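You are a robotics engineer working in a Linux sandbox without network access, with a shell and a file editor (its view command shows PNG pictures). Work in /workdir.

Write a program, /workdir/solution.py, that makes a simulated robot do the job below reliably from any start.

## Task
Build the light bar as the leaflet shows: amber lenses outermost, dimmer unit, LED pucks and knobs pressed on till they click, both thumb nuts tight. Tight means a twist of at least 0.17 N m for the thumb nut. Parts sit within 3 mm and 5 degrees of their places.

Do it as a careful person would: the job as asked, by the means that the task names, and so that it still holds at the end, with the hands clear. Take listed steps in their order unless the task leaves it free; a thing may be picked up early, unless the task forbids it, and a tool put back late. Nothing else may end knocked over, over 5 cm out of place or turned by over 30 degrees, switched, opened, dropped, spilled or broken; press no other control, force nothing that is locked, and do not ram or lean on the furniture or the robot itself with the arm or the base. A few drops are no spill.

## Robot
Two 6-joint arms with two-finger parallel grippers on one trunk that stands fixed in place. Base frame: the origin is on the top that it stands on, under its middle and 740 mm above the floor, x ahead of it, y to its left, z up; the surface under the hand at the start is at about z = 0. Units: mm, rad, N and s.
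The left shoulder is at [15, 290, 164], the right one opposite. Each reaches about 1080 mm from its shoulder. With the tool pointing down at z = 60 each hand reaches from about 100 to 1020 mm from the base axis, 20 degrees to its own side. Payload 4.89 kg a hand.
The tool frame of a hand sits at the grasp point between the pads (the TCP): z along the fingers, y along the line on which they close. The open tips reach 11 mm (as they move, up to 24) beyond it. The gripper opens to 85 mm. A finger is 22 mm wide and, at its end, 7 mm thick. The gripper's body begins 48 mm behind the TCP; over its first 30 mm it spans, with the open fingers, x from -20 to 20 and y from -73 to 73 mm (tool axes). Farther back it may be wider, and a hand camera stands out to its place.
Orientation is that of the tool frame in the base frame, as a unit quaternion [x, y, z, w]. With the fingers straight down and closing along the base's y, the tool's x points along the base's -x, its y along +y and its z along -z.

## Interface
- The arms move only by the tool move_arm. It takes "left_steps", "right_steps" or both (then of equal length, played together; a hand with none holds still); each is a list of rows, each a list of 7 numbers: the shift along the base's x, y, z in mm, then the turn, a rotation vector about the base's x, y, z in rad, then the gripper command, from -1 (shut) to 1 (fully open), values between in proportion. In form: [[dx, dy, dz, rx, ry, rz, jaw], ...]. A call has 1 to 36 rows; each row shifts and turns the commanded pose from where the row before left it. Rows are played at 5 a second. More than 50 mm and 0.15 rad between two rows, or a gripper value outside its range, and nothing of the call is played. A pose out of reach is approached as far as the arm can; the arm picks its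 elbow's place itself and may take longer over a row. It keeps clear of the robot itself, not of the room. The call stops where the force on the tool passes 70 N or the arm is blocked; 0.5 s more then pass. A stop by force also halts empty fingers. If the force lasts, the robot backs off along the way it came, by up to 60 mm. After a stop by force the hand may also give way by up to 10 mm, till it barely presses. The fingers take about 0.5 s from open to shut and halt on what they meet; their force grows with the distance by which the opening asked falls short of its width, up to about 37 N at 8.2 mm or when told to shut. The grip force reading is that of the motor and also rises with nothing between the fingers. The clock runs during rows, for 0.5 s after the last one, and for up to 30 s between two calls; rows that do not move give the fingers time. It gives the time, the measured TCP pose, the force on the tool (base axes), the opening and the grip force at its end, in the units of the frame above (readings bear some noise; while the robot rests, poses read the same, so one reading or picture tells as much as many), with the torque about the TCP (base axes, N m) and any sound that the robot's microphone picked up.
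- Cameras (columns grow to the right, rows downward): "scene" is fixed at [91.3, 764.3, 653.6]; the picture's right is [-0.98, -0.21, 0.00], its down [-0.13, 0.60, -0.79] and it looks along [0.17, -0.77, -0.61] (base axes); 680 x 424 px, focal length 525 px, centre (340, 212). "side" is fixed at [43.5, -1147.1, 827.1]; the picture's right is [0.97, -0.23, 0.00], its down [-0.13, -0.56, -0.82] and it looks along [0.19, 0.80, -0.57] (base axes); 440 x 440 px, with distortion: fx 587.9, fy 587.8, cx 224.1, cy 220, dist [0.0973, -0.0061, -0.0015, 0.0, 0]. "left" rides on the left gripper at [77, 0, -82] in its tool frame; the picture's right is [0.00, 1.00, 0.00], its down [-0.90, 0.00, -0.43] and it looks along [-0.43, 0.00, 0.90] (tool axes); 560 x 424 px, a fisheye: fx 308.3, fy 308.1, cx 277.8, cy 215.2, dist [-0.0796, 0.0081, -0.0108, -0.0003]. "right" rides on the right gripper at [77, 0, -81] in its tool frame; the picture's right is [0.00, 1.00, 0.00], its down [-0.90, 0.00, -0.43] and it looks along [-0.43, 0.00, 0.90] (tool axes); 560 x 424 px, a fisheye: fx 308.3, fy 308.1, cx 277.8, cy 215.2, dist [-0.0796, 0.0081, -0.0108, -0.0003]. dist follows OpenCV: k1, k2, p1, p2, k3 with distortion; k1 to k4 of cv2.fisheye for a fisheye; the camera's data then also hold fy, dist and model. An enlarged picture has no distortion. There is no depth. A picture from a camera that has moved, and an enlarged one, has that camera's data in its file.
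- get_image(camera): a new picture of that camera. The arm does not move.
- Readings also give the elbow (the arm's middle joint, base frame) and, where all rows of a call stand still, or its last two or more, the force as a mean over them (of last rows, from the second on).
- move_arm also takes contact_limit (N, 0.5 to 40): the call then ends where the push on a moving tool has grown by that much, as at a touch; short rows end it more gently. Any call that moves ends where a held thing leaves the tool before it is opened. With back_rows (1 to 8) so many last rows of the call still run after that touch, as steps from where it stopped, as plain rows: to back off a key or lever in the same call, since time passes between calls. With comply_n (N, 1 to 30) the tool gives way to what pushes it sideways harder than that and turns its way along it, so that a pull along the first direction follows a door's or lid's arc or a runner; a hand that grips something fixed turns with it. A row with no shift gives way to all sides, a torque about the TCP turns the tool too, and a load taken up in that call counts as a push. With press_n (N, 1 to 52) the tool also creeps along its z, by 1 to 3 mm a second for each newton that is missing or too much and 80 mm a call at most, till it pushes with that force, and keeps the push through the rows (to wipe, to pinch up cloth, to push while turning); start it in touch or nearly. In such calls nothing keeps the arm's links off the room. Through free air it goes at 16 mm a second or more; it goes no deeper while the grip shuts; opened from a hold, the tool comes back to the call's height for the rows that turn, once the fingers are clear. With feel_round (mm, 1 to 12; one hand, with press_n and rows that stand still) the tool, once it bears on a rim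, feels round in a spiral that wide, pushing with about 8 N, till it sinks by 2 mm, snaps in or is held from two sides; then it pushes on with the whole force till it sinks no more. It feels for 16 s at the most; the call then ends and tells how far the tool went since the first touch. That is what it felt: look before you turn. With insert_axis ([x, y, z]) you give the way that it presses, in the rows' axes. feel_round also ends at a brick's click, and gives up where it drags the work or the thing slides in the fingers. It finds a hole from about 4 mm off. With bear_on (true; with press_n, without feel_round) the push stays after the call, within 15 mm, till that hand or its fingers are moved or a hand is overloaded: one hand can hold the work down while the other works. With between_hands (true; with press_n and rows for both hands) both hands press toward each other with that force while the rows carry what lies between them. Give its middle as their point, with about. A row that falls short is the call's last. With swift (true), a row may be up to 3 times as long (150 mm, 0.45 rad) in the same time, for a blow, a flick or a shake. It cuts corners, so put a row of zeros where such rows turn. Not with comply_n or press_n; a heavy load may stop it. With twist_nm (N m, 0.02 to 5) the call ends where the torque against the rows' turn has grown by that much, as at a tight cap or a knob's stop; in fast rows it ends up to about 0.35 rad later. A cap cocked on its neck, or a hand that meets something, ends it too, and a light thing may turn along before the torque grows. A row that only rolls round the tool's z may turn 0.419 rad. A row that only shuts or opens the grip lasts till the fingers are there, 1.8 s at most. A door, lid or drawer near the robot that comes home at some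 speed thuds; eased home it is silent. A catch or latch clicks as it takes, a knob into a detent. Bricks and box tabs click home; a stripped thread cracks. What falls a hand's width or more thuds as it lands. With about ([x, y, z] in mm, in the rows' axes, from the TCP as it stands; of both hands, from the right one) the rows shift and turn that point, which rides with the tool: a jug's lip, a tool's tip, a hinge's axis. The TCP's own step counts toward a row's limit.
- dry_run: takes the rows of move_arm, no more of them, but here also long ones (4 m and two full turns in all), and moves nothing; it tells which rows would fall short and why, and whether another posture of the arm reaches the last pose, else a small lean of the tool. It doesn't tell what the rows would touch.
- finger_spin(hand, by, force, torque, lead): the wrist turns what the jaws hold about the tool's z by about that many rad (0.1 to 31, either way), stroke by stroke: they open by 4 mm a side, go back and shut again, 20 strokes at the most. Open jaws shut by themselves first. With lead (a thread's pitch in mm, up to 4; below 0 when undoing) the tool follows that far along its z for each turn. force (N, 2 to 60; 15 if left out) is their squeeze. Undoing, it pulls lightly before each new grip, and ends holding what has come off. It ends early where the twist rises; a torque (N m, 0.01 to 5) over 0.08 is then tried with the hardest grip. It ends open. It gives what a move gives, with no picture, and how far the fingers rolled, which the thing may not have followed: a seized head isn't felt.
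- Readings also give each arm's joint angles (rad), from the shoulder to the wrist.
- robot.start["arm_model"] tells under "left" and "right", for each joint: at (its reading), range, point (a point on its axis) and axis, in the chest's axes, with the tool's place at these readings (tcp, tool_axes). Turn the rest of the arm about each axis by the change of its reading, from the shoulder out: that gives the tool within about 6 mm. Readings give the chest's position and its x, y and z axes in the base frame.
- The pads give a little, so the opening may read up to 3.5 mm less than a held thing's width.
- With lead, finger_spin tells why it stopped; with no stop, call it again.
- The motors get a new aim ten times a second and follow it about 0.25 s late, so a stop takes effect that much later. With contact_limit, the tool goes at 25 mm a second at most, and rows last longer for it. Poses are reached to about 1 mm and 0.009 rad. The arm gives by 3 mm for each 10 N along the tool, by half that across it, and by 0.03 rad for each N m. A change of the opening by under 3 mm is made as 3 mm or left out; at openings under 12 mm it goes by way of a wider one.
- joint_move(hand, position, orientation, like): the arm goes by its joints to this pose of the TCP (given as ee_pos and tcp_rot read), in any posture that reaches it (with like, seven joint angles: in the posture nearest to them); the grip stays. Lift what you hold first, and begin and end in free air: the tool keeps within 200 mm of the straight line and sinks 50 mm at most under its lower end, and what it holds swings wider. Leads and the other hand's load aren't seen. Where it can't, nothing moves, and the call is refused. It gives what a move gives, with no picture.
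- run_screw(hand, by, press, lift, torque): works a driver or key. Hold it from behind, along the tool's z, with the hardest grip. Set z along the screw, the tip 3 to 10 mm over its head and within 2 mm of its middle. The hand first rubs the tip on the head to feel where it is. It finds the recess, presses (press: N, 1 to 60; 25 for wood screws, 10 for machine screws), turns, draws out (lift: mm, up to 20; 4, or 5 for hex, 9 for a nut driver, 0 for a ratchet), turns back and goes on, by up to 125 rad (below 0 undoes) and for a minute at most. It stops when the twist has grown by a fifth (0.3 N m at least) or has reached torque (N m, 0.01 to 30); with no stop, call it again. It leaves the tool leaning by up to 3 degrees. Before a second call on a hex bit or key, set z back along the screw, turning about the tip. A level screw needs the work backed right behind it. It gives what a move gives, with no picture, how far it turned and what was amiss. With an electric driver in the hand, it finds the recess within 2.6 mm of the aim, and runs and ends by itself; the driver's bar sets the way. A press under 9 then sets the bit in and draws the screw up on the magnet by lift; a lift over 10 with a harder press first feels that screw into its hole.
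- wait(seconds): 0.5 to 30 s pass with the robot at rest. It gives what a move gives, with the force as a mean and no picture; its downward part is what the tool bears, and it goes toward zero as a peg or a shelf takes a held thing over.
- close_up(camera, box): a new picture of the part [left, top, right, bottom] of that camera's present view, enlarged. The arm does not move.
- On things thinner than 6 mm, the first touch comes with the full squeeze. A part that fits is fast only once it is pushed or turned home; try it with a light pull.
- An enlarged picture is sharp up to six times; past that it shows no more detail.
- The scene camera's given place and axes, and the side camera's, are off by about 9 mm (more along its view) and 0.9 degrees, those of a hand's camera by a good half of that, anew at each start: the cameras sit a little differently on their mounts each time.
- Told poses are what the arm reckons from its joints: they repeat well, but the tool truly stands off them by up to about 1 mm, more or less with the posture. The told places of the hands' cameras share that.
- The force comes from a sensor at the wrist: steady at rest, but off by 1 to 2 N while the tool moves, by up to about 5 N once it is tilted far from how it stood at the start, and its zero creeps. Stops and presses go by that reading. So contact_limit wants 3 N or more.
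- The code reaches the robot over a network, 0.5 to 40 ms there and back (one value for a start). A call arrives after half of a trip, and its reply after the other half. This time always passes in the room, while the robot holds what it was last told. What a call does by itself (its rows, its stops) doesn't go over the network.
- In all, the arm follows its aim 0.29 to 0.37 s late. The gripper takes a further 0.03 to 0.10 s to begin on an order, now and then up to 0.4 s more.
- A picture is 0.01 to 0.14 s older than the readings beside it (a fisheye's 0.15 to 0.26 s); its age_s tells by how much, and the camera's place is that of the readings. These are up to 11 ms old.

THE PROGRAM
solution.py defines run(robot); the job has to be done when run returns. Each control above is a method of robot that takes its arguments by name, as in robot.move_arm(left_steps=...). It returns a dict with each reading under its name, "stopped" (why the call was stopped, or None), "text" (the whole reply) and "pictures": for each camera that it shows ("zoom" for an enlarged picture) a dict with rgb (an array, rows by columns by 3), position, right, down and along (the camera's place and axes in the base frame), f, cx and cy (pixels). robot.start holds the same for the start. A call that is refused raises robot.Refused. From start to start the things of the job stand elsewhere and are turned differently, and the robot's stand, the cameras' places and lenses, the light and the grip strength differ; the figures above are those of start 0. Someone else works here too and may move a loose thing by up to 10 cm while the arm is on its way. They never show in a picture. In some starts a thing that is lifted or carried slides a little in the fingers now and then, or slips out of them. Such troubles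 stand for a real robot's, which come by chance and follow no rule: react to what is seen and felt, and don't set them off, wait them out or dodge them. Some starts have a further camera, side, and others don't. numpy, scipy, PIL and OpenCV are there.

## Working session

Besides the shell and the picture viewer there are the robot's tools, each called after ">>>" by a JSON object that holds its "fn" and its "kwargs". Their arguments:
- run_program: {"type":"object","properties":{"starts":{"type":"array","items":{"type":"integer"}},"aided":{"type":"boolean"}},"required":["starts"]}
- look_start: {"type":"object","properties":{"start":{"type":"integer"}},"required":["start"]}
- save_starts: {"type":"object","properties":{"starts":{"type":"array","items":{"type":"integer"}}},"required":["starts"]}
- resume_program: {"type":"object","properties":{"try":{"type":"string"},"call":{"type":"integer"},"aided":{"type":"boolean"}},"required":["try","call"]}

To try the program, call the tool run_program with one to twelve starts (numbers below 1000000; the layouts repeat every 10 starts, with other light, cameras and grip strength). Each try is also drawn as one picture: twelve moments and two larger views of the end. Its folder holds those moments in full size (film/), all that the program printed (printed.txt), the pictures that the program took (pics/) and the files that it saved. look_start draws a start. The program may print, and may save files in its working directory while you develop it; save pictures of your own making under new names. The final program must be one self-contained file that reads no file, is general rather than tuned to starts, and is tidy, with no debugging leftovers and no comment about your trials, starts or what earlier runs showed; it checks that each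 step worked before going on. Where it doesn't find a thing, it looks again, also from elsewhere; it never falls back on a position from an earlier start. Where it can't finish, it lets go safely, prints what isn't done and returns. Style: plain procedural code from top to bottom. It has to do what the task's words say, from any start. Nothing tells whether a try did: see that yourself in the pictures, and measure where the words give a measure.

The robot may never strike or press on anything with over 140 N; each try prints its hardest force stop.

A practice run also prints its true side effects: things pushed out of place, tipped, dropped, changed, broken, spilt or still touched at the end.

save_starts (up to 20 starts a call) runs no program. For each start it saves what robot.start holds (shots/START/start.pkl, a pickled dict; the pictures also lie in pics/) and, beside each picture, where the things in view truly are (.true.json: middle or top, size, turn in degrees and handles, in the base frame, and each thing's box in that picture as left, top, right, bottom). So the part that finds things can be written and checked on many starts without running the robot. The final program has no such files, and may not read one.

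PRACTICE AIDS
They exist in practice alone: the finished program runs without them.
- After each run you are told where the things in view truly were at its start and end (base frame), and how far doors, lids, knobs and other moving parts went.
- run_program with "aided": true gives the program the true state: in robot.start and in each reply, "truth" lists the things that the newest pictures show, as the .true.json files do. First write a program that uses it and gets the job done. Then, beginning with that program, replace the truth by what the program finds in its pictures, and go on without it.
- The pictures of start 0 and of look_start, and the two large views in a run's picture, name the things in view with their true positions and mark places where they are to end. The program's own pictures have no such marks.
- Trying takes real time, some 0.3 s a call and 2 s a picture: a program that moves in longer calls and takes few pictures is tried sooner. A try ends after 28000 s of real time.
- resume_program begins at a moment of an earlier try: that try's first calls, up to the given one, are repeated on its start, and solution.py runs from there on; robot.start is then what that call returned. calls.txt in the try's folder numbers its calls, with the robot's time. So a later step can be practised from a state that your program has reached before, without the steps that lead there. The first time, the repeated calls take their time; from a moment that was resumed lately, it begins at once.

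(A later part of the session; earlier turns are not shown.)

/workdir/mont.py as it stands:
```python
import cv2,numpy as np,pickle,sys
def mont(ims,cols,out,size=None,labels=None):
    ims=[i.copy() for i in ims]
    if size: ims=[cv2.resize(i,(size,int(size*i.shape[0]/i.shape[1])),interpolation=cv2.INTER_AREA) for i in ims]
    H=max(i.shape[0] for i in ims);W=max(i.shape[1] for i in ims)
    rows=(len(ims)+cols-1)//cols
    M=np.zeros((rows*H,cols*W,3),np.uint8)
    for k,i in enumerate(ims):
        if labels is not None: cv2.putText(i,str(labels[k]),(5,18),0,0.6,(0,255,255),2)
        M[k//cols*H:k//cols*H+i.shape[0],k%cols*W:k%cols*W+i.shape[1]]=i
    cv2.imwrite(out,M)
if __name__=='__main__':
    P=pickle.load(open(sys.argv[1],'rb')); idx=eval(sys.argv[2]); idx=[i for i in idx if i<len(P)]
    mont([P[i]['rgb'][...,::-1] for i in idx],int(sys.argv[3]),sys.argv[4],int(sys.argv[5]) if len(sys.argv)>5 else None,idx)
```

>>> {"fn": "run_program", "kwargs": {"starts": [130,131,132,133,134,135,136,137,138,139]}}

```text
start 130: the program ran to its end; ended at 1435 s after 779 calls; force stops 0; side effects: none; picture: runs/031_start130/film.png
truly, at the start (base frame, mm): heat sink middle [225.0, -32.0, 40.0], turned -97.0 degrees; reflector cup middle [286.0, 355.0, 21.0], turned -85.0 degrees; amber lens middle [225.0, -285.0, 13.0], turned -97.0 degrees; reflector cup middle [358.0, 363.0, 21.0], turned -85.0 degrees; opal lens middle [287.0, -368.0, 13.0], turned -97.0 degrees; reflector cup middle [362.0, 291.0, 21.0], turned -85.0 degrees; opal lens middle [214.0, -357.0, 13.0], turned -97.0 degrees; reflector cup middle [371.0, 218.0, 21.0], turned -85.0 degrees; amber lens middle [298.0, -293.0, 13.0], turned -97.0 degrees; light bar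 cover middle [354.0, -39.0, 23.0], turned -77.0 degrees; spacer sleeve middle [205.0, -432.0, 25.0], turned -97.0 degrees; spacer sleeve middle [264.0, -440.0, 25.0], turned -97.0 degrees; dimmer unit middle [211.0, 345.0, 32.0], turned -82.0 degrees; led puck middle [215.0, 267.0, 10.0], turned -85.0 degrees; led puck middle [224.0, 204.0, 10.0], turned -85.0 degrees; led puck middle [292.0, 207.0, 10.0], turned -85.0 degrees
truly, at the end (base frame, mm): heat sink middle [223.0, -31.0, 40.0], turned -98.0 degrees; reflector cup middle [231.0, 23.0, 41.0], turned -137.0 degrees; amber lens middle [210.0, -135.0, 61.0], turned -75.0 degrees; reflector cup middle [238.0, 71.0, 41.0], turned -138.0 degrees; opal lens middle [217.0, -86.0, 61.0], turned -44.0 degrees; reflector cup middle [210.0, -135.0, 41.0], turned -137.0 degrees; opal lens middle [231.0, 23.0, 61.0], turned -44.0 degrees; reflector cup middle [217.0, -87.0, 41.0], turned -124.0 degrees; amber lens middle [238.0, 71.0, 61.0], turned -60.0 degrees; light bar cover middle [224.0, -32.0, 47.0], turned -98.0 degrees; spacer sleeve middle [243.0, 109.0, 45.0], turned -30.0 degrees; spacer sleeve middle [205.0, -172.0, 45.0], turned -30.0 degrees; dimmer unit middle [223.0, -31.0, 52.0], turned -97.0 degrees; led puck middle [216.0, -87.0, 30.0], turned -108.0 degrees; led puck middle [237.0, 72.0, 30.0], turned -33.0 degrees; led puck middle [231.0, 24.0, 30.0], turned -137.0 degrees
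The light bar is built.

start 131: the program ran to its end; ended at 1476 s after 978 calls; force stops 0; side effects: none; picture: runs/031_start131/film.png
truly, at the start (base frame, mm): heat sink middle [197.0, 114.0, 40.0], turned -96.0 degrees; reflector cup middle [360.0, 510.0, 21.0], turned -89.0 degrees; amber lens middle [184.0, -138.0, 13.0], turned -101.0 degrees; reflector cup middle [432.0, 513.0, 21.0], turned -89.0 degrees; opal lens middle [241.0, -224.0, 13.0], turned -101.0 degrees; reflector cup middle [431.0, 441.0, 21.0], turned -89.0 degrees; opal lens middle [168.0, -208.0, 13.0], turned -101.0 degrees; reflector cup middle [435.0, 368.0, 21.0], turned -89.0 degrees; amber lens middle [256.0, -150.0, 13.0], turned -101.0 degrees; light bar cover middle [382.0, 133.0, 23.0], turned -95.0 degrees; spacer sleeve middle [154.0, -283.0, 25.0], turned -101.0 degrees; spacer sleeve middle [213.0, -294.0, 25.0], turned -101.0 degrees; dimmer unit middle [284.0, 504.0, 32.0], turned -86.0 degrees; led puck middle [283.0, 426.0, 10.0], turned -89.0 degrees; led puck middle [288.0, 362.0, 10.0], turned -89.0 degrees; led puck middle [356.0, 362.0, 10.0], turned -89.0 degrees
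truly, at the end (base frame, mm): heat sink middle [195.0, 114.0, 40.0], turned -95.0 degrees; reflector cup middle [200.0, 170.0, 41.0], turned -169.0 degrees; amber lens middle [185.0, 11.0, 61.0], turned -91.0 degrees; reflector cup middle [189.0, 59.0, 41.0], turned -169.0 degrees; opal lens middle [189.0, 60.0, 61.0], turned -77.0 degrees; reflector cup middle [204.0, 218.0, 41.0], turned -140.0 degrees; opal lens middle [200.0, 170.0, 61.0], turned -77.0 degrees; reflector cup middle [185.0, 10.0, 41.0], turned -156.0 degrees; amber lens middle [204.0, 218.0, 61.0], turned 134.0 degrees; light bar cover middle [194.0, 115.0, 47.0], turned -95.0 degrees; spacer sleeve middle [208.0, 254.0, 45.0], turned -106.0 degrees; spacer sleeve middle [181.0, -26.0, 45.0], turned -76.0 degrees; dimmer unit middle [195.0, 114.0, 52.0], turned 84.0 degrees; led puck middle [200.0, 170.0, 30.0], turned -174.0 degrees; led puck middle [189.0, 58.0, 30.0], turned -139.0 degrees; led puck middle [205.0, 218.0, 30.0], turned -124.0 degrees
The light bar is built.

start 132: the program ran to its end; ended at 1457 s after 838 calls; force stops 0; side effects: none; picture: runs/031_start132/film.png
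truly, at the start (base frame, mm): heat sink middle [187.0, -82.0, 40.0], turned 88.0 degrees; reflector cup middle [261.0, 344.0, 21.0], turned -82.0 degrees; amber lens middle [291.0, -327.0, 13.0], turned -109.0 degrees; reflector cup middle [332.0, 357.0, 21.0], turned -82.0 degrees; opal lens middle [336.0, -421.0, 13.0], turned -109.0 degrees; reflector cup middle [341.0, 285.0, 21.0], turned -82.0 degrees; opal lens middle [266.0, -395.0, 13.0], turned -109.0 degrees; reflector cup middle [354.0, 214.0, 21.0], turned -82.0 degrees; amber lens middle [361.0, -349.0, 13.0], turned -109.0 degrees; light bar cover middle [356.0, -71.0, 23.0], turned 70.0 degrees; spacer sleeve middle [242.0, -467.0, 25.0], turned -109.0 degrees; spacer sleeve middle [299.0, -486.0, 25.0], turned -109.0 degrees; dimmer unit middle [187.0, 329.0, 32.0], turned -79.0 degrees; led puck middle [196.0, 252.0, 10.0], turned -82.0 degrees; led puck middle [209.0, 189.0, 10.0], turned -82.0 degrees; led puck middle [277.0, 197.0, 10.0], turned -82.0 degrees
truly, at the end (base frame, mm): heat sink middle [185.0, -82.0, 40.0], turned 88.0 degrees; reflector cup middle [184.0, -138.0, 41.0], turned -144.0 degrees; amber lens middle [182.0, -185.0, 61.0], turned -66.0 degrees; reflector cup middle [182.0, -186.0, 41.0], turned -8.0 degrees; opal lens middle [189.0, -26.0, 61.0], turned -36.0 degrees; reflector cup middle [188.0, -26.0, 41.0], turned -129.0 degrees; opal lens middle [184.0, -137.0, 61.0], turned -36.0 degrees; reflector cup middle [190.0, 22.0, 41.0], turned -129.0 degrees; amber lens middle [191.0, 22.0, 61.0], turned -51.0 degrees; light bar cover middle [186.0, -82.0, 47.0], turned 88.0 degrees; spacer sleeve middle [181.0, -222.0, 45.0], turned -6.0 degrees; spacer sleeve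 middle [191.0, 60.0, 45.0], turned -22.0 degrees; dimmer unit middle [185.0, -82.0, 52.0], turned -92.0 degrees; led puck middle [189.0, 22.0, 30.0], turned -114.0 degrees; led puck middle [188.0, -26.0, 30.0], turned -99.0 degrees; led puck middle [183.0, -137.0, 30.0], turned -102.0 degrees
The light bar is built.

start 133: the program ran to its end; ended at 1434 s after 831 calls; force stops 0; side effects: none; picture: runs/031_start133/film.png
truly, at the start (base frame, mm): heat sink middle [251.0, -71.0, 40.0], turned -96.0 degrees; reflector cup middle [266.0, 348.0, 21.0], turned -93.0 degrees; amber lens middle [219.0, -342.0, 13.0], turned -97.0 degrees; reflector cup middle [338.0, 347.0, 21.0], turned -93.0 degrees; opal lens middle [281.0, -424.0, 13.0], turned -97.0 degrees; reflector cup middle [332.0, 275.0, 21.0], turned -93.0 degrees; opal lens middle [208.0, -413.0, 13.0], turned -97.0 degrees; reflector cup middle [332.0, 202.0, 21.0], turned -93.0 degrees; amber lens middle [291.0, -349.0, 13.0], turned -97.0 degrees; light bar cover middle [387.0, -102.0, 23.0], turned -96.0 degrees; spacer sleeve middle [199.0, -489.0, 25.0], turned -97.0 degrees; spacer sleeve middle [258.0, -496.0, 25.0], turned -97.0 degrees; dimmer unit middle [190.0, 348.0, 32.0], turned -90.0 degrees; led puck middle [184.0, 270.0, 10.0], turned -93.0 degrees; led puck middle [185.0, 206.0, 10.0], turned -93.0 degrees; led puck middle [253.0, 201.0, 10.0], turned -93.0 degrees
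truly, at the end (base frame, mm): heat sink middle [248.0, -71.0, 40.0], turned -96.0 degrees; reflector cup middle [237.0, -174.0, 41.0], turned -144.0 degrees; amber lens middle [237.0, -174.0, 61.0], turned -74.0 degrees; reflector cup middle [242.0, -127.0, 41.0], turned -144.0 degrees; opal lens middle [242.0, -127.0, 61.0], turned -44.0 degrees; reflector cup middle [254.0, -16.0, 41.0], turned -129.0 degrees; opal lens middle [254.0, -16.0, 61.0], turned -29.0 degrees; reflector cup middle [260.0, 32.0, 41.0], turned -114.0 degrees; amber lens middle [259.0, 32.0, 61.0], turned -44.0 degrees; light bar cover middle [248.0, -70.0, 47.0], turned -96.0 degrees; spacer sleeve middle [233.0, -211.0, 45.0], turned 2.0 degrees; spacer sleeve middle [263.0, 69.0, 45.0], turned -14.0 degrees; dimmer unit middle [248.0, -71.0, 52.0], turned -96.0 degrees; led puck middle [259.0, 32.0, 30.0], turned -114.0 degrees; led puck middle [254.0, -16.0, 30.0], turned -113.0 degrees; led puck middle [237.0, -175.0, 30.0], turned -114.0 degrees
The light bar is built.

start 134: the program ran to its end; ended at 1565 s after 841 calls; force stops 0; side effects: none; picture: runs/031_start134/film.png
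truly, at the start (base frame, mm): heat sink middle [229.0, 11.0, 40.0], turned -89.0 degrees; reflector cup middle [278.0, 410.0, 21.0], turned -90.0 degrees; amber lens middle [223.0, -301.0, 13.0], turned -64.0 degrees; reflector cup middle [350.0, 412.0, 21.0], turned -90.0 degrees; opal lens middle [321.0, -335.0, 13.0], turned -64.0 degrees; reflector cup middle [348.0, 340.0, 21.0], turned -90.0 degrees; opal lens middle [253.0, -366.0, 13.0], turned -64.0 degrees; reflector cup middle [350.0, 267.0, 21.0], turned -90.0 degrees; amber lens middle [288.0, -267.0, 13.0], turned -64.0 degrees; light bar cover middle [356.0, 5.0, 23.0], turned -86.0 degrees; spacer sleeve middle [287.0, -434.0, 25.0], turned -64.0 degrees; spacer sleeve middle [341.0, -408.0, 25.0], turned -64.0 degrees; dimmer unit middle [202.0, 406.0, 32.0], turned -87.0 degrees; led puck middle [199.0, 328.0, 10.0], turned -90.0 degrees; led puck middle [203.0, 264.0, 10.0], turned -90.0 degrees; led puck middle [271.0, 262.0, 10.0], turned -90.0 degrees
truly, at the end (base frame, mm): heat sink middle [226.0, 8.0, 40.0], turned -90.0 degrees; reflector cup middle [226.0, -95.0, 41.0], turned -165.0 degrees; amber lens middle [227.0, -95.0, 61.0], turned -28.0 degrees; reflector cup middle [226.0, -47.0, 41.0], turned -166.0 degrees; opal lens middle [226.0, -47.0, 61.0], turned -19.0 degrees; reflector cup middle [227.0, 65.0, 41.0], turned -135.0 degrees; opal lens middle [227.0, 65.0, 61.0], turned -5.0 degrees; reflector cup middle [227.0, 113.0, 41.0], turned -120.0 degrees; amber lens middle [228.0, 113.0, 61.0], turned -19.0 degrees; light bar cover middle [227.0, 8.0, 47.0], turned -90.0 degrees; spacer sleeve middle [226.0, -133.0, 45.0], turned 11.0 degrees; spacer sleeve middle [227.0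, 149.0, 45.0], turned 12.0 degrees; dimmer unit middle [226.0, 8.0, 52.0], turned -90.0 degrees; led puck middle [226.0, 112.0, 30.0], turned -120.0 degrees; led puck middle [226.0, -96.0, 30.0], turned -136.0 degrees; led puck middle [226.0, -48.0, 30.0], turned -136.0 degrees
The cover slipped out of the fingers.
The light bar is built.

start 135: the program ran to its end; ended at 1459 s after 775 calls; force stops 0; side effects: none; picture: runs/031_start135/film.png
truly, at the start (base frame, mm): heat sink middle [272.0, 18.0, 40.0], turned -90.0 degrees; reflector cup middle [345.0, 435.0, 21.0], turned -100.0 degrees; amber lens middle [195.0, -278.0, 13.0], turned -87.0 degrees; reflector cup middle [416.0, 424.0, 21.0], turned -100.0 degrees; opal lens middle [271.0, -348.0, 13.0], turned -87.0 degrees; reflector cup middle [401.0, 354.0, 21.0], turned -100.0 degrees; opal lens middle [197.0, -350.0, 13.0], turned -87.0 degrees; reflector cup middle [391.0, 281.0, 21.0], turned -100.0 degrees; amber lens middle [268.0, -272.0, 13.0], turned -87.0 degrees; light bar cover middle [412.0, 6.0, 23.0], turned -113.0 degrees; spacer sleeve middle [201.0, -426.0, 25.0], turned -87.0 degrees; spacer sleeve middle [261.0, -423.0, 25.0], turned -87.0 degrees; dimmer unit middle [269.0, 444.0, 32.0], turned -97.0 degrees; led puck middle [253.0, 368.0, 10.0], turned -100.0 degrees; led puck middle [246.0, 304.0, 10.0], turned -100.0 degrees; led puck middle [313.0, 290.0, 10.0], turned -100.0 degrees
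truly, at the end (base frame, mm): heat sink middle [272.0, 18.0, 40.0], turned -90.0 degrees; reflector cup middle [273.0, -86.0, 41.0], turned -160.0 degrees; amber lens middle [273.0, -86.0, 61.0], turned -72.0 degrees; reflector cup middle [273.0, -38.0, 41.0], turned -159.0 degrees; opal lens middle [272.0, 74.0, 61.0], turned -42.0 degrees; reflector cup middle [272.0, 73.0, 41.0], turned -142.0 degrees; opal lens middle [272.0, -38.0, 61.0], turned -57.0 degrees; reflector cup middle [271.0, 121.0, 41.0], turned -145.0 degrees; amber lens middle [271.0, 122.0, 61.0], turned -41.0 degrees; light bar cover middle [272.0, 17.0, 47.0], turned -89.0 degrees; spacer sleeve middle [271.0, 159.0, 45.0], turned -13.0 degrees; spacer sleeve middle [273.0, -123.0, 45.0], turned -13.0 degrees; dimmer unit middle [272.0, 18.0, 52.0], turned -90.0 degrees; led puck middle [271.0, 122.0, 30.0], turned -145.0 degrees; led puck middle [272.0, -38.0, 30.0], turned -129.0 degrees; led puck middle [272.0, -86.0, 30.0], turned -129.0 degrees
The light bar is built.

start 136: the program ran to its end; ended at 1406 s after 683 calls; force stops 0; side effects: none; picture: runs/031_start136/film.png
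truly, at the start (base frame, mm): heat sink middle [235.0, -91.0, 40.0], turned -88.0 degrees; reflector cup middle [240.0, 300.0, 21.0], turned -89.0 degrees; amber lens middle [254.0, -344.0, 13.0], turned -84.0 degrees; reflector cup middle [312.0, 303.0, 21.0], turned -89.0 degrees; opal lens middle [333.0, -411.0, 13.0], turned -84.0 degrees; reflector cup middle [311.0, 231.0, 21.0], turned -89.0 degrees; opal lens middle [259.0, -416.0, 13.0], turned -84.0 degrees; reflector cup middle [315.0, 158.0, 21.0], turned -89.0 degrees; amber lens middle [327.0, -335.0, 13.0], turned -84.0 degrees; light bar cover middle [392.0, -77.0, 23.0], turned -81.0 degrees; spacer sleeve middle [267.0, -492.0, 25.0], turned -84.0 degrees; spacer sleeve middle [326.0, -486.0, 25.0], turned -84.0 degrees; dimmer unit middle [164.0, 296.0, 32.0], turned -86.0 degrees; led puck middle [163.0, 218.0, 10.0], turned -89.0 degrees; led puck middle [168.0, 154.0, 10.0], turned -89.0 degrees; led puck middle [236.0, 152.0, 10.0], turned -89.0 degrees
truly, at the end (base frame, mm): heat sink middle [232.0, -92.0, 40.0], turned -89.0 degrees; reflector cup middle [231.0, -37.0, 41.0], turned -133.0 degrees; amber lens middle [233.0, -196.0, 61.0], turned -53.0 degrees; reflector cup middle [231.0, 12.0, 41.0], turned -134.0 degrees; opal lens middle [233.0, -148.0, 61.0], turned -24.0 degrees; reflector cup middle [233.0, -148.0, 41.0], turned -133.0 degrees; opal lens middle [231.0, -36.0, 61.0], turned -24.0 degrees; reflector cup middle [234.0, -196.0, 41.0], turned -118.0 degrees; amber lens middle [231.0, 12.0, 61.0], turned -39.0 degrees; light bar cover middle [232.0, -92.0, 47.0], turned -89.0 degrees; spacer sleeve middle [235.0, -234.0, 45.0], turned 7.0 degrees; spacer sleeve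 middle [229.0, 49.0, 45.0], turned 7.0 degrees; dimmer unit middle [232.0, -92.0, 52.0], turned -89.0 degrees; led puck middle [230.0, 12.0, 30.0], turned -88.0 degrees; led puck middle [234.0, -196.0, 30.0], turned -103.0 degrees; led puck middle [233.0, -148.0, 30.0], turned -103.0 degrees
The light bar is built.

start 137: the program ran to its end; ended at 1181 s after 783 calls; force stops 0; side effects: none; picture: runs/031_start137/film.png
truly, at the start (base frame, mm): heat sink middle [255.0, 12.0, 40.0], turned -89.0 degrees; reflector cup middle [277.0, 445.0, 21.0], turned -66.0 degrees; amber lens middle [259.0, -229.0, 13.0], turned -101.0 degrees; reflector cup middle [342.0, 477.0, 21.0], turned -66.0 degrees; opal lens middle [315.0, -316.0, 13.0], turned -101.0 degrees; reflector cup middle [369.0, 410.0, 21.0], turned -66.0 degrees; opal lens middle [243.0, -300.0, 13.0], turned -101.0 degrees; reflector cup middle [402.0, 345.0, 21.0], turned -66.0 degrees; amber lens middle [331.0, -242.0, 13.0], turned -101.0 degrees; light bar cover middle [429.0, 10.0, 23.0], turned 100.0 degrees; spacer sleeve middle [227.0, -374.0, 25.0], turned -101.0 degrees; spacer sleeve middle [286.0, -386.0, 25.0], turned -101.0 degrees; dimmer unit middle [209.0, 411.0, 32.0], turned -63.0 degrees; led puck middle [239.0, 339.0, 10.0], turned -66.0 degrees; led puck middle [269.0, 282.0, 10.0], turned -66.0 degrees; led puck middle [332.0, 308.0, 10.0], turned -66.0 degrees
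truly, at the end (base frame, mm): heat sink middle [255.0, 12.0, 40.0], turned -89.0 degrees; reflector cup middle [258.0, -92.0, 41.0], turned -139.0 degrees; amber lens middle [259.0, -229.0, 13.0], turned -101.0 degrees; reflector cup middle [257.0, -43.0, 41.0], turned -154.0 degrees; opal lens middle [315.0, -316.0, 13.0], turned -101.0 degrees; reflector cup middle [254.0, 68.0, 41.0], turned -125.0 degrees; opal lens middle [243.0, -300.0, 13.0], turned -101.0 degrees; reflector cup middle [253.0, 116.0, 41.0], turned -94.0 degrees; amber lens middle [249.0, 113.0, 64.0], turned 6.0 degrees; light bar cover middle [429.0, 10.0, 23.0], turned 100.0 degrees; spacer sleeve middle [227.0, -374.0, 25.0], turned -101.0 degrees; spacer sleeve middle [286.0, -386.0, 25.0], turned -101.0 degrees; dimmer unit middle [255.0, 12.0, 52.0], turned -88.0 degrees; led puck middle [254.0, 68.0, 30.0], turned -109.0 degrees; led puck middle [258.0, -92.0, 30.0], turned -100.0 degrees; led puck middle [257.0, -44.0, 30.0], turned -124.0 degrees
The amber lens slipped out of the fingers.
Not done: amber lens, amber lens, opal lens, opal lens, spacer sleeve, spacer sleeve, cover, thumb nut, thumb nut, knob, knob

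start 138: the program ran to its end; ended at 1494 s after 671 calls; force stops 0; side effects: none; picture: runs/031_start138/film.png
truly, at the start (base frame, mm): heat sink middle [181.0, -70.0, 40.0], turned 117.0 degrees; reflector cup middle [330.0, 360.0, 21.0], turned -102.0 degrees; amber lens middle [253.0, -302.0, 13.0], turned -92.0 degrees; reflector cup middle [401.0, 347.0, 21.0], turned -102.0 degrees; opal lens middle [323.0, -378.0, 13.0], turned -92.0 degrees; reflector cup middle [384.0, 277.0, 21.0], turned -102.0 degrees; opal lens middle [249.0, -374.0, 13.0], turned -92.0 degrees; reflector cup middle [371.0, 205.0, 21.0], turned -102.0 degrees; amber lens middle [326.0, -302.0, 13.0], turned -92.0 degrees; light bar cover middle [392.0, -32.0, 23.0], turned -93.0 degrees; spacer sleeve middle [246.0, -450.0, 25.0], turned -92.0 degrees; spacer sleeve middle [306.0, -452.0, 25.0], turned -92.0 degrees; dimmer unit middle [255.0, 372.0, 32.0], turned -99.0 degrees; led puck middle [236.0, 296.0, 10.0], turned -102.0 degrees; led puck middle [227.0, 233.0, 10.0], turned -102.0 degrees; led puck middle [293.0, 217.0, 10.0], turned -102.0 degrees
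truly, at the end (base frame, mm): heat sink middle [198.0, -57.0, 40.0], turned 96.0 degrees; reflector cup middle [209.0, -160.0, 41.0], turned -156.0 degrees; amber lens middle [210.0, -160.0, 61.0], turned -56.0 degrees; reflector cup middle [192.0, -1.0, 41.0], turned -155.0 degrees; opal lens middle [204.0, -113.0, 61.0], turned -41.0 degrees; reflector cup middle [187.0, 46.0, 41.0], turned -141.0 degrees; opal lens middle [192.0, -1.0, 61.0], turned -41.0 degrees; reflector cup middle [204.0, -113.0, 41.0], turned -140.0 degrees; amber lens middle [187.0, 46.0, 61.0], turned -56.0 degrees; light bar cover middle [198.0, -57.0, 47.0], turned -84.0 degrees; spacer sleeve middle [183.0, 83.0, 45.0], turned 4.0 degrees; spacer sleeve middle [214.0, -198.0, 45.0], turned 4.0 degrees; dimmer unit middle [198.0, -57.0, 52.0], turned 96.0 degrees; led puck middle [187.0, 46.0, 30.0], turned -140.0 degrees; led puck middle [204.0, -113.0, 30.0], turned -125.0 degrees; led puck middle [210.0, -160.0, 30.0], turned -126.0 degrees
The light bar is built.

start 139: the program ran to its end; ended at 1444 s after 882 calls; force stops 0; side effects: none; picture: runs/031_start139/film.png
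truly, at the start (base frame, mm): heat sink middle [227.0, 21.0, 40.0], turned -95.0 degrees; reflector cup middle [280.0, 434.0, 21.0], turned -87.0 degrees; amber lens middle [236.0, -255.0, 13.0], turned -105.0 degrees; reflector cup middle [352.0, 440.0, 21.0], turned -87.0 degrees; opal lens middle [287.0, -345.0, 13.0], turned -105.0 degrees; reflector cup middle [354.0, 368.0, 21.0], turned -87.0 degrees; opal lens middle [216.0, -324.0, 13.0], turned -105.0 degrees; reflector cup middle [361.0, 295.0, 21.0], turned -87.0 degrees; amber lens middle [307.0, -272.0, 13.0], turned -105.0 degrees; light bar cover middle [364.0, 49.0, 23.0], turned -100.0 degrees; spacer sleeve middle [197.0, -398.0, 25.0], turned -105.0 degrees; spacer sleeve middle [255.0, -413.0, 25.0], turned -105.0 degrees; dimmer unit middle [205.0, 425.0, 32.0], turned -84.0 degrees; led puck middle [207.0, 347.0, 10.0], turned -87.0 degrees; led puck middle [215.0, 284.0, 10.0], turned -87.0 degrees; led puck middle [283.0, 285.0, 10.0], turned -87.0 degrees
truly, at the end (base frame, mm): heat sink middle [225.0, 21.0, 40.0], turned -95.0 degrees; reflector cup middle [216.0, -83.0, 41.0], turned -152.0 degrees; amber lens middle [234.0, 124.0, 61.0], turned -82.0 degrees; reflector cup middle [230.0, 76.0, 41.0], turned -152.0 degrees; opal lens middle [230.0, 76.0, 61.0], turned -50.0 degrees; reflector cup middle [234.0, 125.0, 41.0], turned -136.0 degrees; opal lens middle [220.0, -35.0, 61.0], turned -62.0 degrees; reflector cup middle [220.0, -35.0, 41.0], turned -137.0 degrees; amber lens middle [216.0, -83.0, 61.0], turned -65.0 degrees; light bar cover middle [225.0, 21.0, 47.0], turned -95.0 degrees; spacer sleeve middle [237.0, 161.0, 45.0], turned -25.0 degrees; spacer sleeve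 middle [213.0, -120.0, 45.0], turned -33.0 degrees; dimmer unit middle [225.0, 21.0, 52.0], turned -95.0 degrees; led puck middle [230.0, 76.0, 30.0], turned 29.0 degrees; led puck middle [216.0, -83.0, 30.0], turned -117.0 degrees; led puck middle [234.0, 124.0, 30.0], turned -136.0 degrees
The light bar is built.
```

```bash
cd /workdir && ls runs/031_start137 && ls runs/031_start137/pics | wc -l && ls runs/031_start137/pics | grep png | tr '\n' ' ' | cut -c1-3000; cat seq.py; cat ends.py; sed -n 1,5p runs/031_start137/calls.txt | cut -c1-400
```

```text
calls.txt
film
film.png
pics
printed.txt
solution.py
172
000_left.png 000_right.png 000_scene.png 000_side.png 006_zoom.png 010_zoom.png 014_zoom.png 017_zoom.png 021_zoom.png 024_zoom.png 030_zoom.png 033_zoom.png 037_zoom.png 041_zoom.png 044_zoom.png 049_zoom.png 053_zoom.png 058_zoom.png 062_zoom.png 127_zoom.png 136_zoom.png 140_zoom.png 148_zoom.png 176_zoom.png 184_zoom.png 189_zoom.png 195_zoom.png 234_zoom.png 242_zoom.png 247_zoom.png 254_zoom.png 269_zoom.png 277_zoom.png 281_zoom.png 287_zoom.png 314_zoom.png 321_zoom.png 326_zoom.png 332_zoom.png 346_zoom.png 351_zoom.png 354_zoom.png 358_zoom.png 361_zoom.png 369_zoom.png 377_zoom.png 381_zoom.png 387_zoom.png 394_zoom.png 402_zoom.png 406_zoom.png 412_zoom.png 419_zoom.png 427_zoom.png 431_zoom.png 437_zoom.png 455_zoom.png 463_zoom.png 467_zoom.png 473_zoom.png 481_zoom.png 491_zoom.png 494_zoom.png 499_zoom.png 501_zoom.png 505_zoom.png 508_zoom.png 512_zoom.png 515_zoom.png 521_zoom.png 525_zoom.png 557_zoom.png 565_zoom.png 597_zoom.png 605_zoom.png 637_zoom.png 645_zoom.png 676_zoom.png 684_zoom.png 715_zoom.png 723_zoom.png 754_zoom.png 762_zoom.png 793_zoom.png 800_zoom.png 833_zoom.png 
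import sys,glob,re,cv2
from mont import mont
z=sorted(glob.glob(f'runs/{int(sys.argv[1]):03d}_start{sys.argv[2]}/pics/*zoom.png'),key=lambda p:int(re.search(r'(\d+)_zoom',p)[1]))
idx=[i for i in eval(sys.argv[3]) if i<len(z)]
mont([cv2.imread(z[i]) for i in idx],int(sys.argv[4]),'v/a.png',int(sys.argv[5]),[str(i) for i in idx])
import sys,glob,cv2,re,numpy as np
from mont import mont
ims=[];names=[]
for d in sorted(glob.glob(f'runs/{int(sys.argv[1]):03d}_*')):
    f=cv2.imread(sorted(glob.glob(d+'/film/*.png'))[-1])
    z=sorted(glob.glob(d+'/pics/*zoom.png'),key=lambda p:int(re.search(r'(\d+)_zoom',p)[1]))[-1]
    h,w=f.shape[:2]; hsv=cv2.cvtColor(f,cv2.COLOR_BGR2HSV)
    red=((hsv[...,0]<6)|(hsv[...,0]>174))&(hsv[...,1]>150)&(hsv[...,2]>70); red[:int(.2*h)]=0; red[:,:int(.2*w)]=0; red[:,int(.8*w):]=0
    ys,xs=np.nonzero(red); cx,cy=(int(np.median(xs)),int(np.median(ys))) if len(xs) else (w//2,h//2)
    cx=np.clip(cx,90,w-90); cy=np.clip(cy,90,h-90)
    ims+=[f[cy-90:cy+90,cx-90:cx+90],cv2.imread(z)]; names+=[d.split('start')[1]+' end',d.split('start')[1]+' last look']
mont(ims,6,'v/a.png',300,names)
1 3.1 s move_arm
2 6.2 s move_arm
3 9.9 s move_arm
4 10.9 s wait
5 10.9 s close_up
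```

View /workdir/runs/031_start137/film.png

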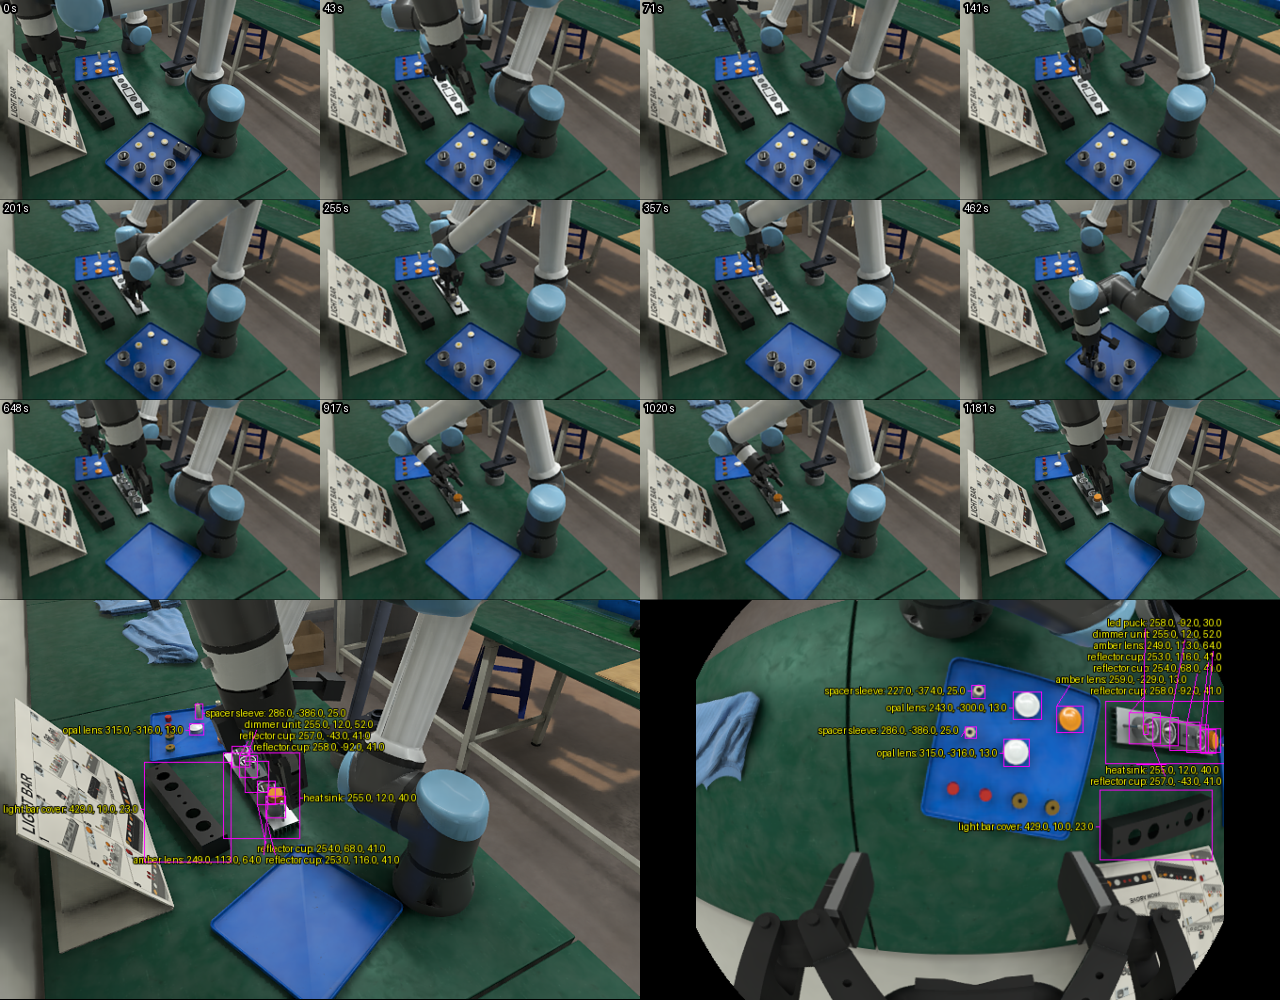

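```bash
cd /workdir && python3 seq.py 31 137 "range(58,82)" 6 260; awk '$1>=425' runs/031_start137/calls.txt | awk '{printf "%s:%s:%s ", $1,$2,$4}' | sed 's/move_arm/m/g; s/dry_run/d/g; s/close_up/CU/g' | cut -c1-3500
```

```text
425:630.0:wait 426:630.0:CU 427:631.1:m 428:634.6:m 429:636.1:m 430:638.0:m 431:639.0:wait 432:639.0:CU 433:644.2:m 434:644.8:d 435:644.9:d 436:648.0:m 437:651.4:m 438:652.5:wait 439:652.5:CU 440:663.6:m 441:665.1:m 442:667.2:m 443:667.2:d 444:671.6:m 445:677.1:m 446:677.3:d 447:681.0:m 448:682.0:wait 449:682.0:CU 450:683.1:wait 451:683.1:CU 452:687.0:m 453:687.2:d 454:691.2:m 455:692.3:wait 456:692.3:CU 457:693.4:wait 458:693.4:CU 459:697.7:m 460:699.6:m 461:700.6:wait 462:700.7:CU 463:703.8:m 464:704.8:wait 465:704.8:CU 466:708.4:m 467:710.2:m 468:711.3:wait 469:711.3:CU 470:714.4:m 471:715.5:wait 472:715.5:CU 473:728.3:m 474:728.4:d 475:731.9:m 476:732.9:wait 477:732.9:CU 478:733.1:d 479:737.4:m 480:738.4:wait 481:738.5:CU 482:768.5:d 483:769.3:d 484:770.0:d 485:770.6:d 486:771.3:d 487:771.9:d 488:772.5:d 489:773.1:d 490:773.7:d 491:774.4:d 492:774.4:d 493:774.5:d 494:775.1:d 495:775.1:d 496:775.2:d 497:781.9:m 498:782.8:d 499:783.7:d 500:784.5:d 501:785.2:d 502:786.0:d 503:786.6:d 504:787.3:d 505:788.2:d 506:788.9:d 507:789.6:d 508:790.3:d 509:794.4:m 510:795.8:m 511:796.9:wait 512:796.9:CU 513:806.0:m 514:806.5:d 515:806.6:d 516:809.7:m 517:811.4:m 518:812.4:wait 519:812.4:CU 520:821.5:m 521:822.4:d 522:823.4:d 523:824.4:d 524:825.2:d 525:826.1:d 526:826.9:d 527:827.9:d 528:828.8:d 529:829.8:d 530:830.6:d 531:830.6:d 532:830.7:d 533:831.3:d 534:831.3:d 535:831.4:d 536:835.5:m 537:836.5:d 538:837.5:d 539:838.1:d 540:838.8:d 541:839.5:d 542:840.2:d 543:841.0:d 544:842.0:d 545:843.0:d 546:844.1:d 547:844.8:d 548:849.0:m 549:850.5:m 550:851.5:wait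 551:851.6:CU 552:860.3:m 553:860.7:d 554:860.8:d 555:863.9:m 556:865.5:m 557:866.6:wait 558:866.6:CU 559:875.8:m 560:876.8:d 561:877.9:d 562:879.1:d 563:879.9:d 564:880.5:d 565:881.1:d 566:881.6:d 567:882.4:d 568:883.2:d 569:883.9:d 570:884.0:d 571:884.0:d 572:884.8:d 573:884.8:d 574:884.8:d 575:888.9:m 576:890.0:d 577:891.4:d 578:892.2:d 579:892.8:d 580:893.5:d 581:894.3:d 582:894.9:d 583:895.6:d 584:896.4:d 585:897.0:d 586:897.6:d 587:901.9:m 588:903.4:m 589:904.4:wait 590:904.5:CU 591:917.2:m 592:917.6:d 593:917.7:d 594:920.9:m 595:922.6:m 596:923.6:wait 597:923.6:CU 598:933.3:m 599:934.3:d 600:935.4:d 601:936.0:d 602:936.8:d 603:937.4:d 604:937.9:d 605:938.5:d 606:939.3:d 607:940.0:d 608:940.8:d 609:940.9:d 610:941.5:d 611:941.5:d 612:941.6:d 613:945.7:m 614:946.6:d 615:947.6:d 616:948.4:d 617:949.0:d 618:949.5:d 619:950.0:d 620:950.6:d 621:951.4:d 622:952.0:d 623:953.1:d 624:953.6:d 625:957.6:m 626:959.1:m 627:960.1:wait 628:960.2:CU 629:968.1:m 630:968.6:d 631:968.7:d 632:971.8:m 633:973.4:m 634:974.5:wait 635:974.5:CU 636:984.1:m 637:985.0:d 638:985.9:d 639:986.8:d 640:987.8:d 641:988.2:d 642:988.8:d 643:989.6:d 644:990.1:d 645:990.8:d 646:991.3:d 647:991.3:d 648:992.0:d 649:992.1:d 650:992.1:d 651:996.2:m 652:997.2:d 653:998.2:d 654:999.2:d 655:999.9:d 656:1000.6:d 657:1001.3:d 658:1002.0:d 659:1002.8:d 660:1003.6:d 661:1004.4:d 662:1005.1:d 663:1009.4:m 664:1010.9:m 665:1011.9:wait 666:1012.0:CU 667:1019.9:m 668:1020.3:d 669:1020.4:d 670:1023.5:m 671:1025.1:m 672:1026.2:wait 673:1026.2:CU 674:1036.5:m 675:1037.4:d 676:1038.2:d 677:1039.0:d 678:1039.8:d 679:1040.5:d 680:1041.1:d 681:1041.9:d 682:1042.7:d 683:1043.4:d 684:1044.2:d 685:1044.3:d 686:1045.1:d 687:1045.1:d 688:1045.1:d 689:1049.2:m 690:1050.2:d 691:1051.3:d 692:1052.2:d 693:1052.9:d 694:1053.7:d 695:1054.3:d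 696:1054.9:d 697:1055.4:d 698:1056.2:d 699:1057.0:d 700:1057.7:d 701:1062.0:m 702:1063.5:m 703:1064.5:wait 704:1064.
```

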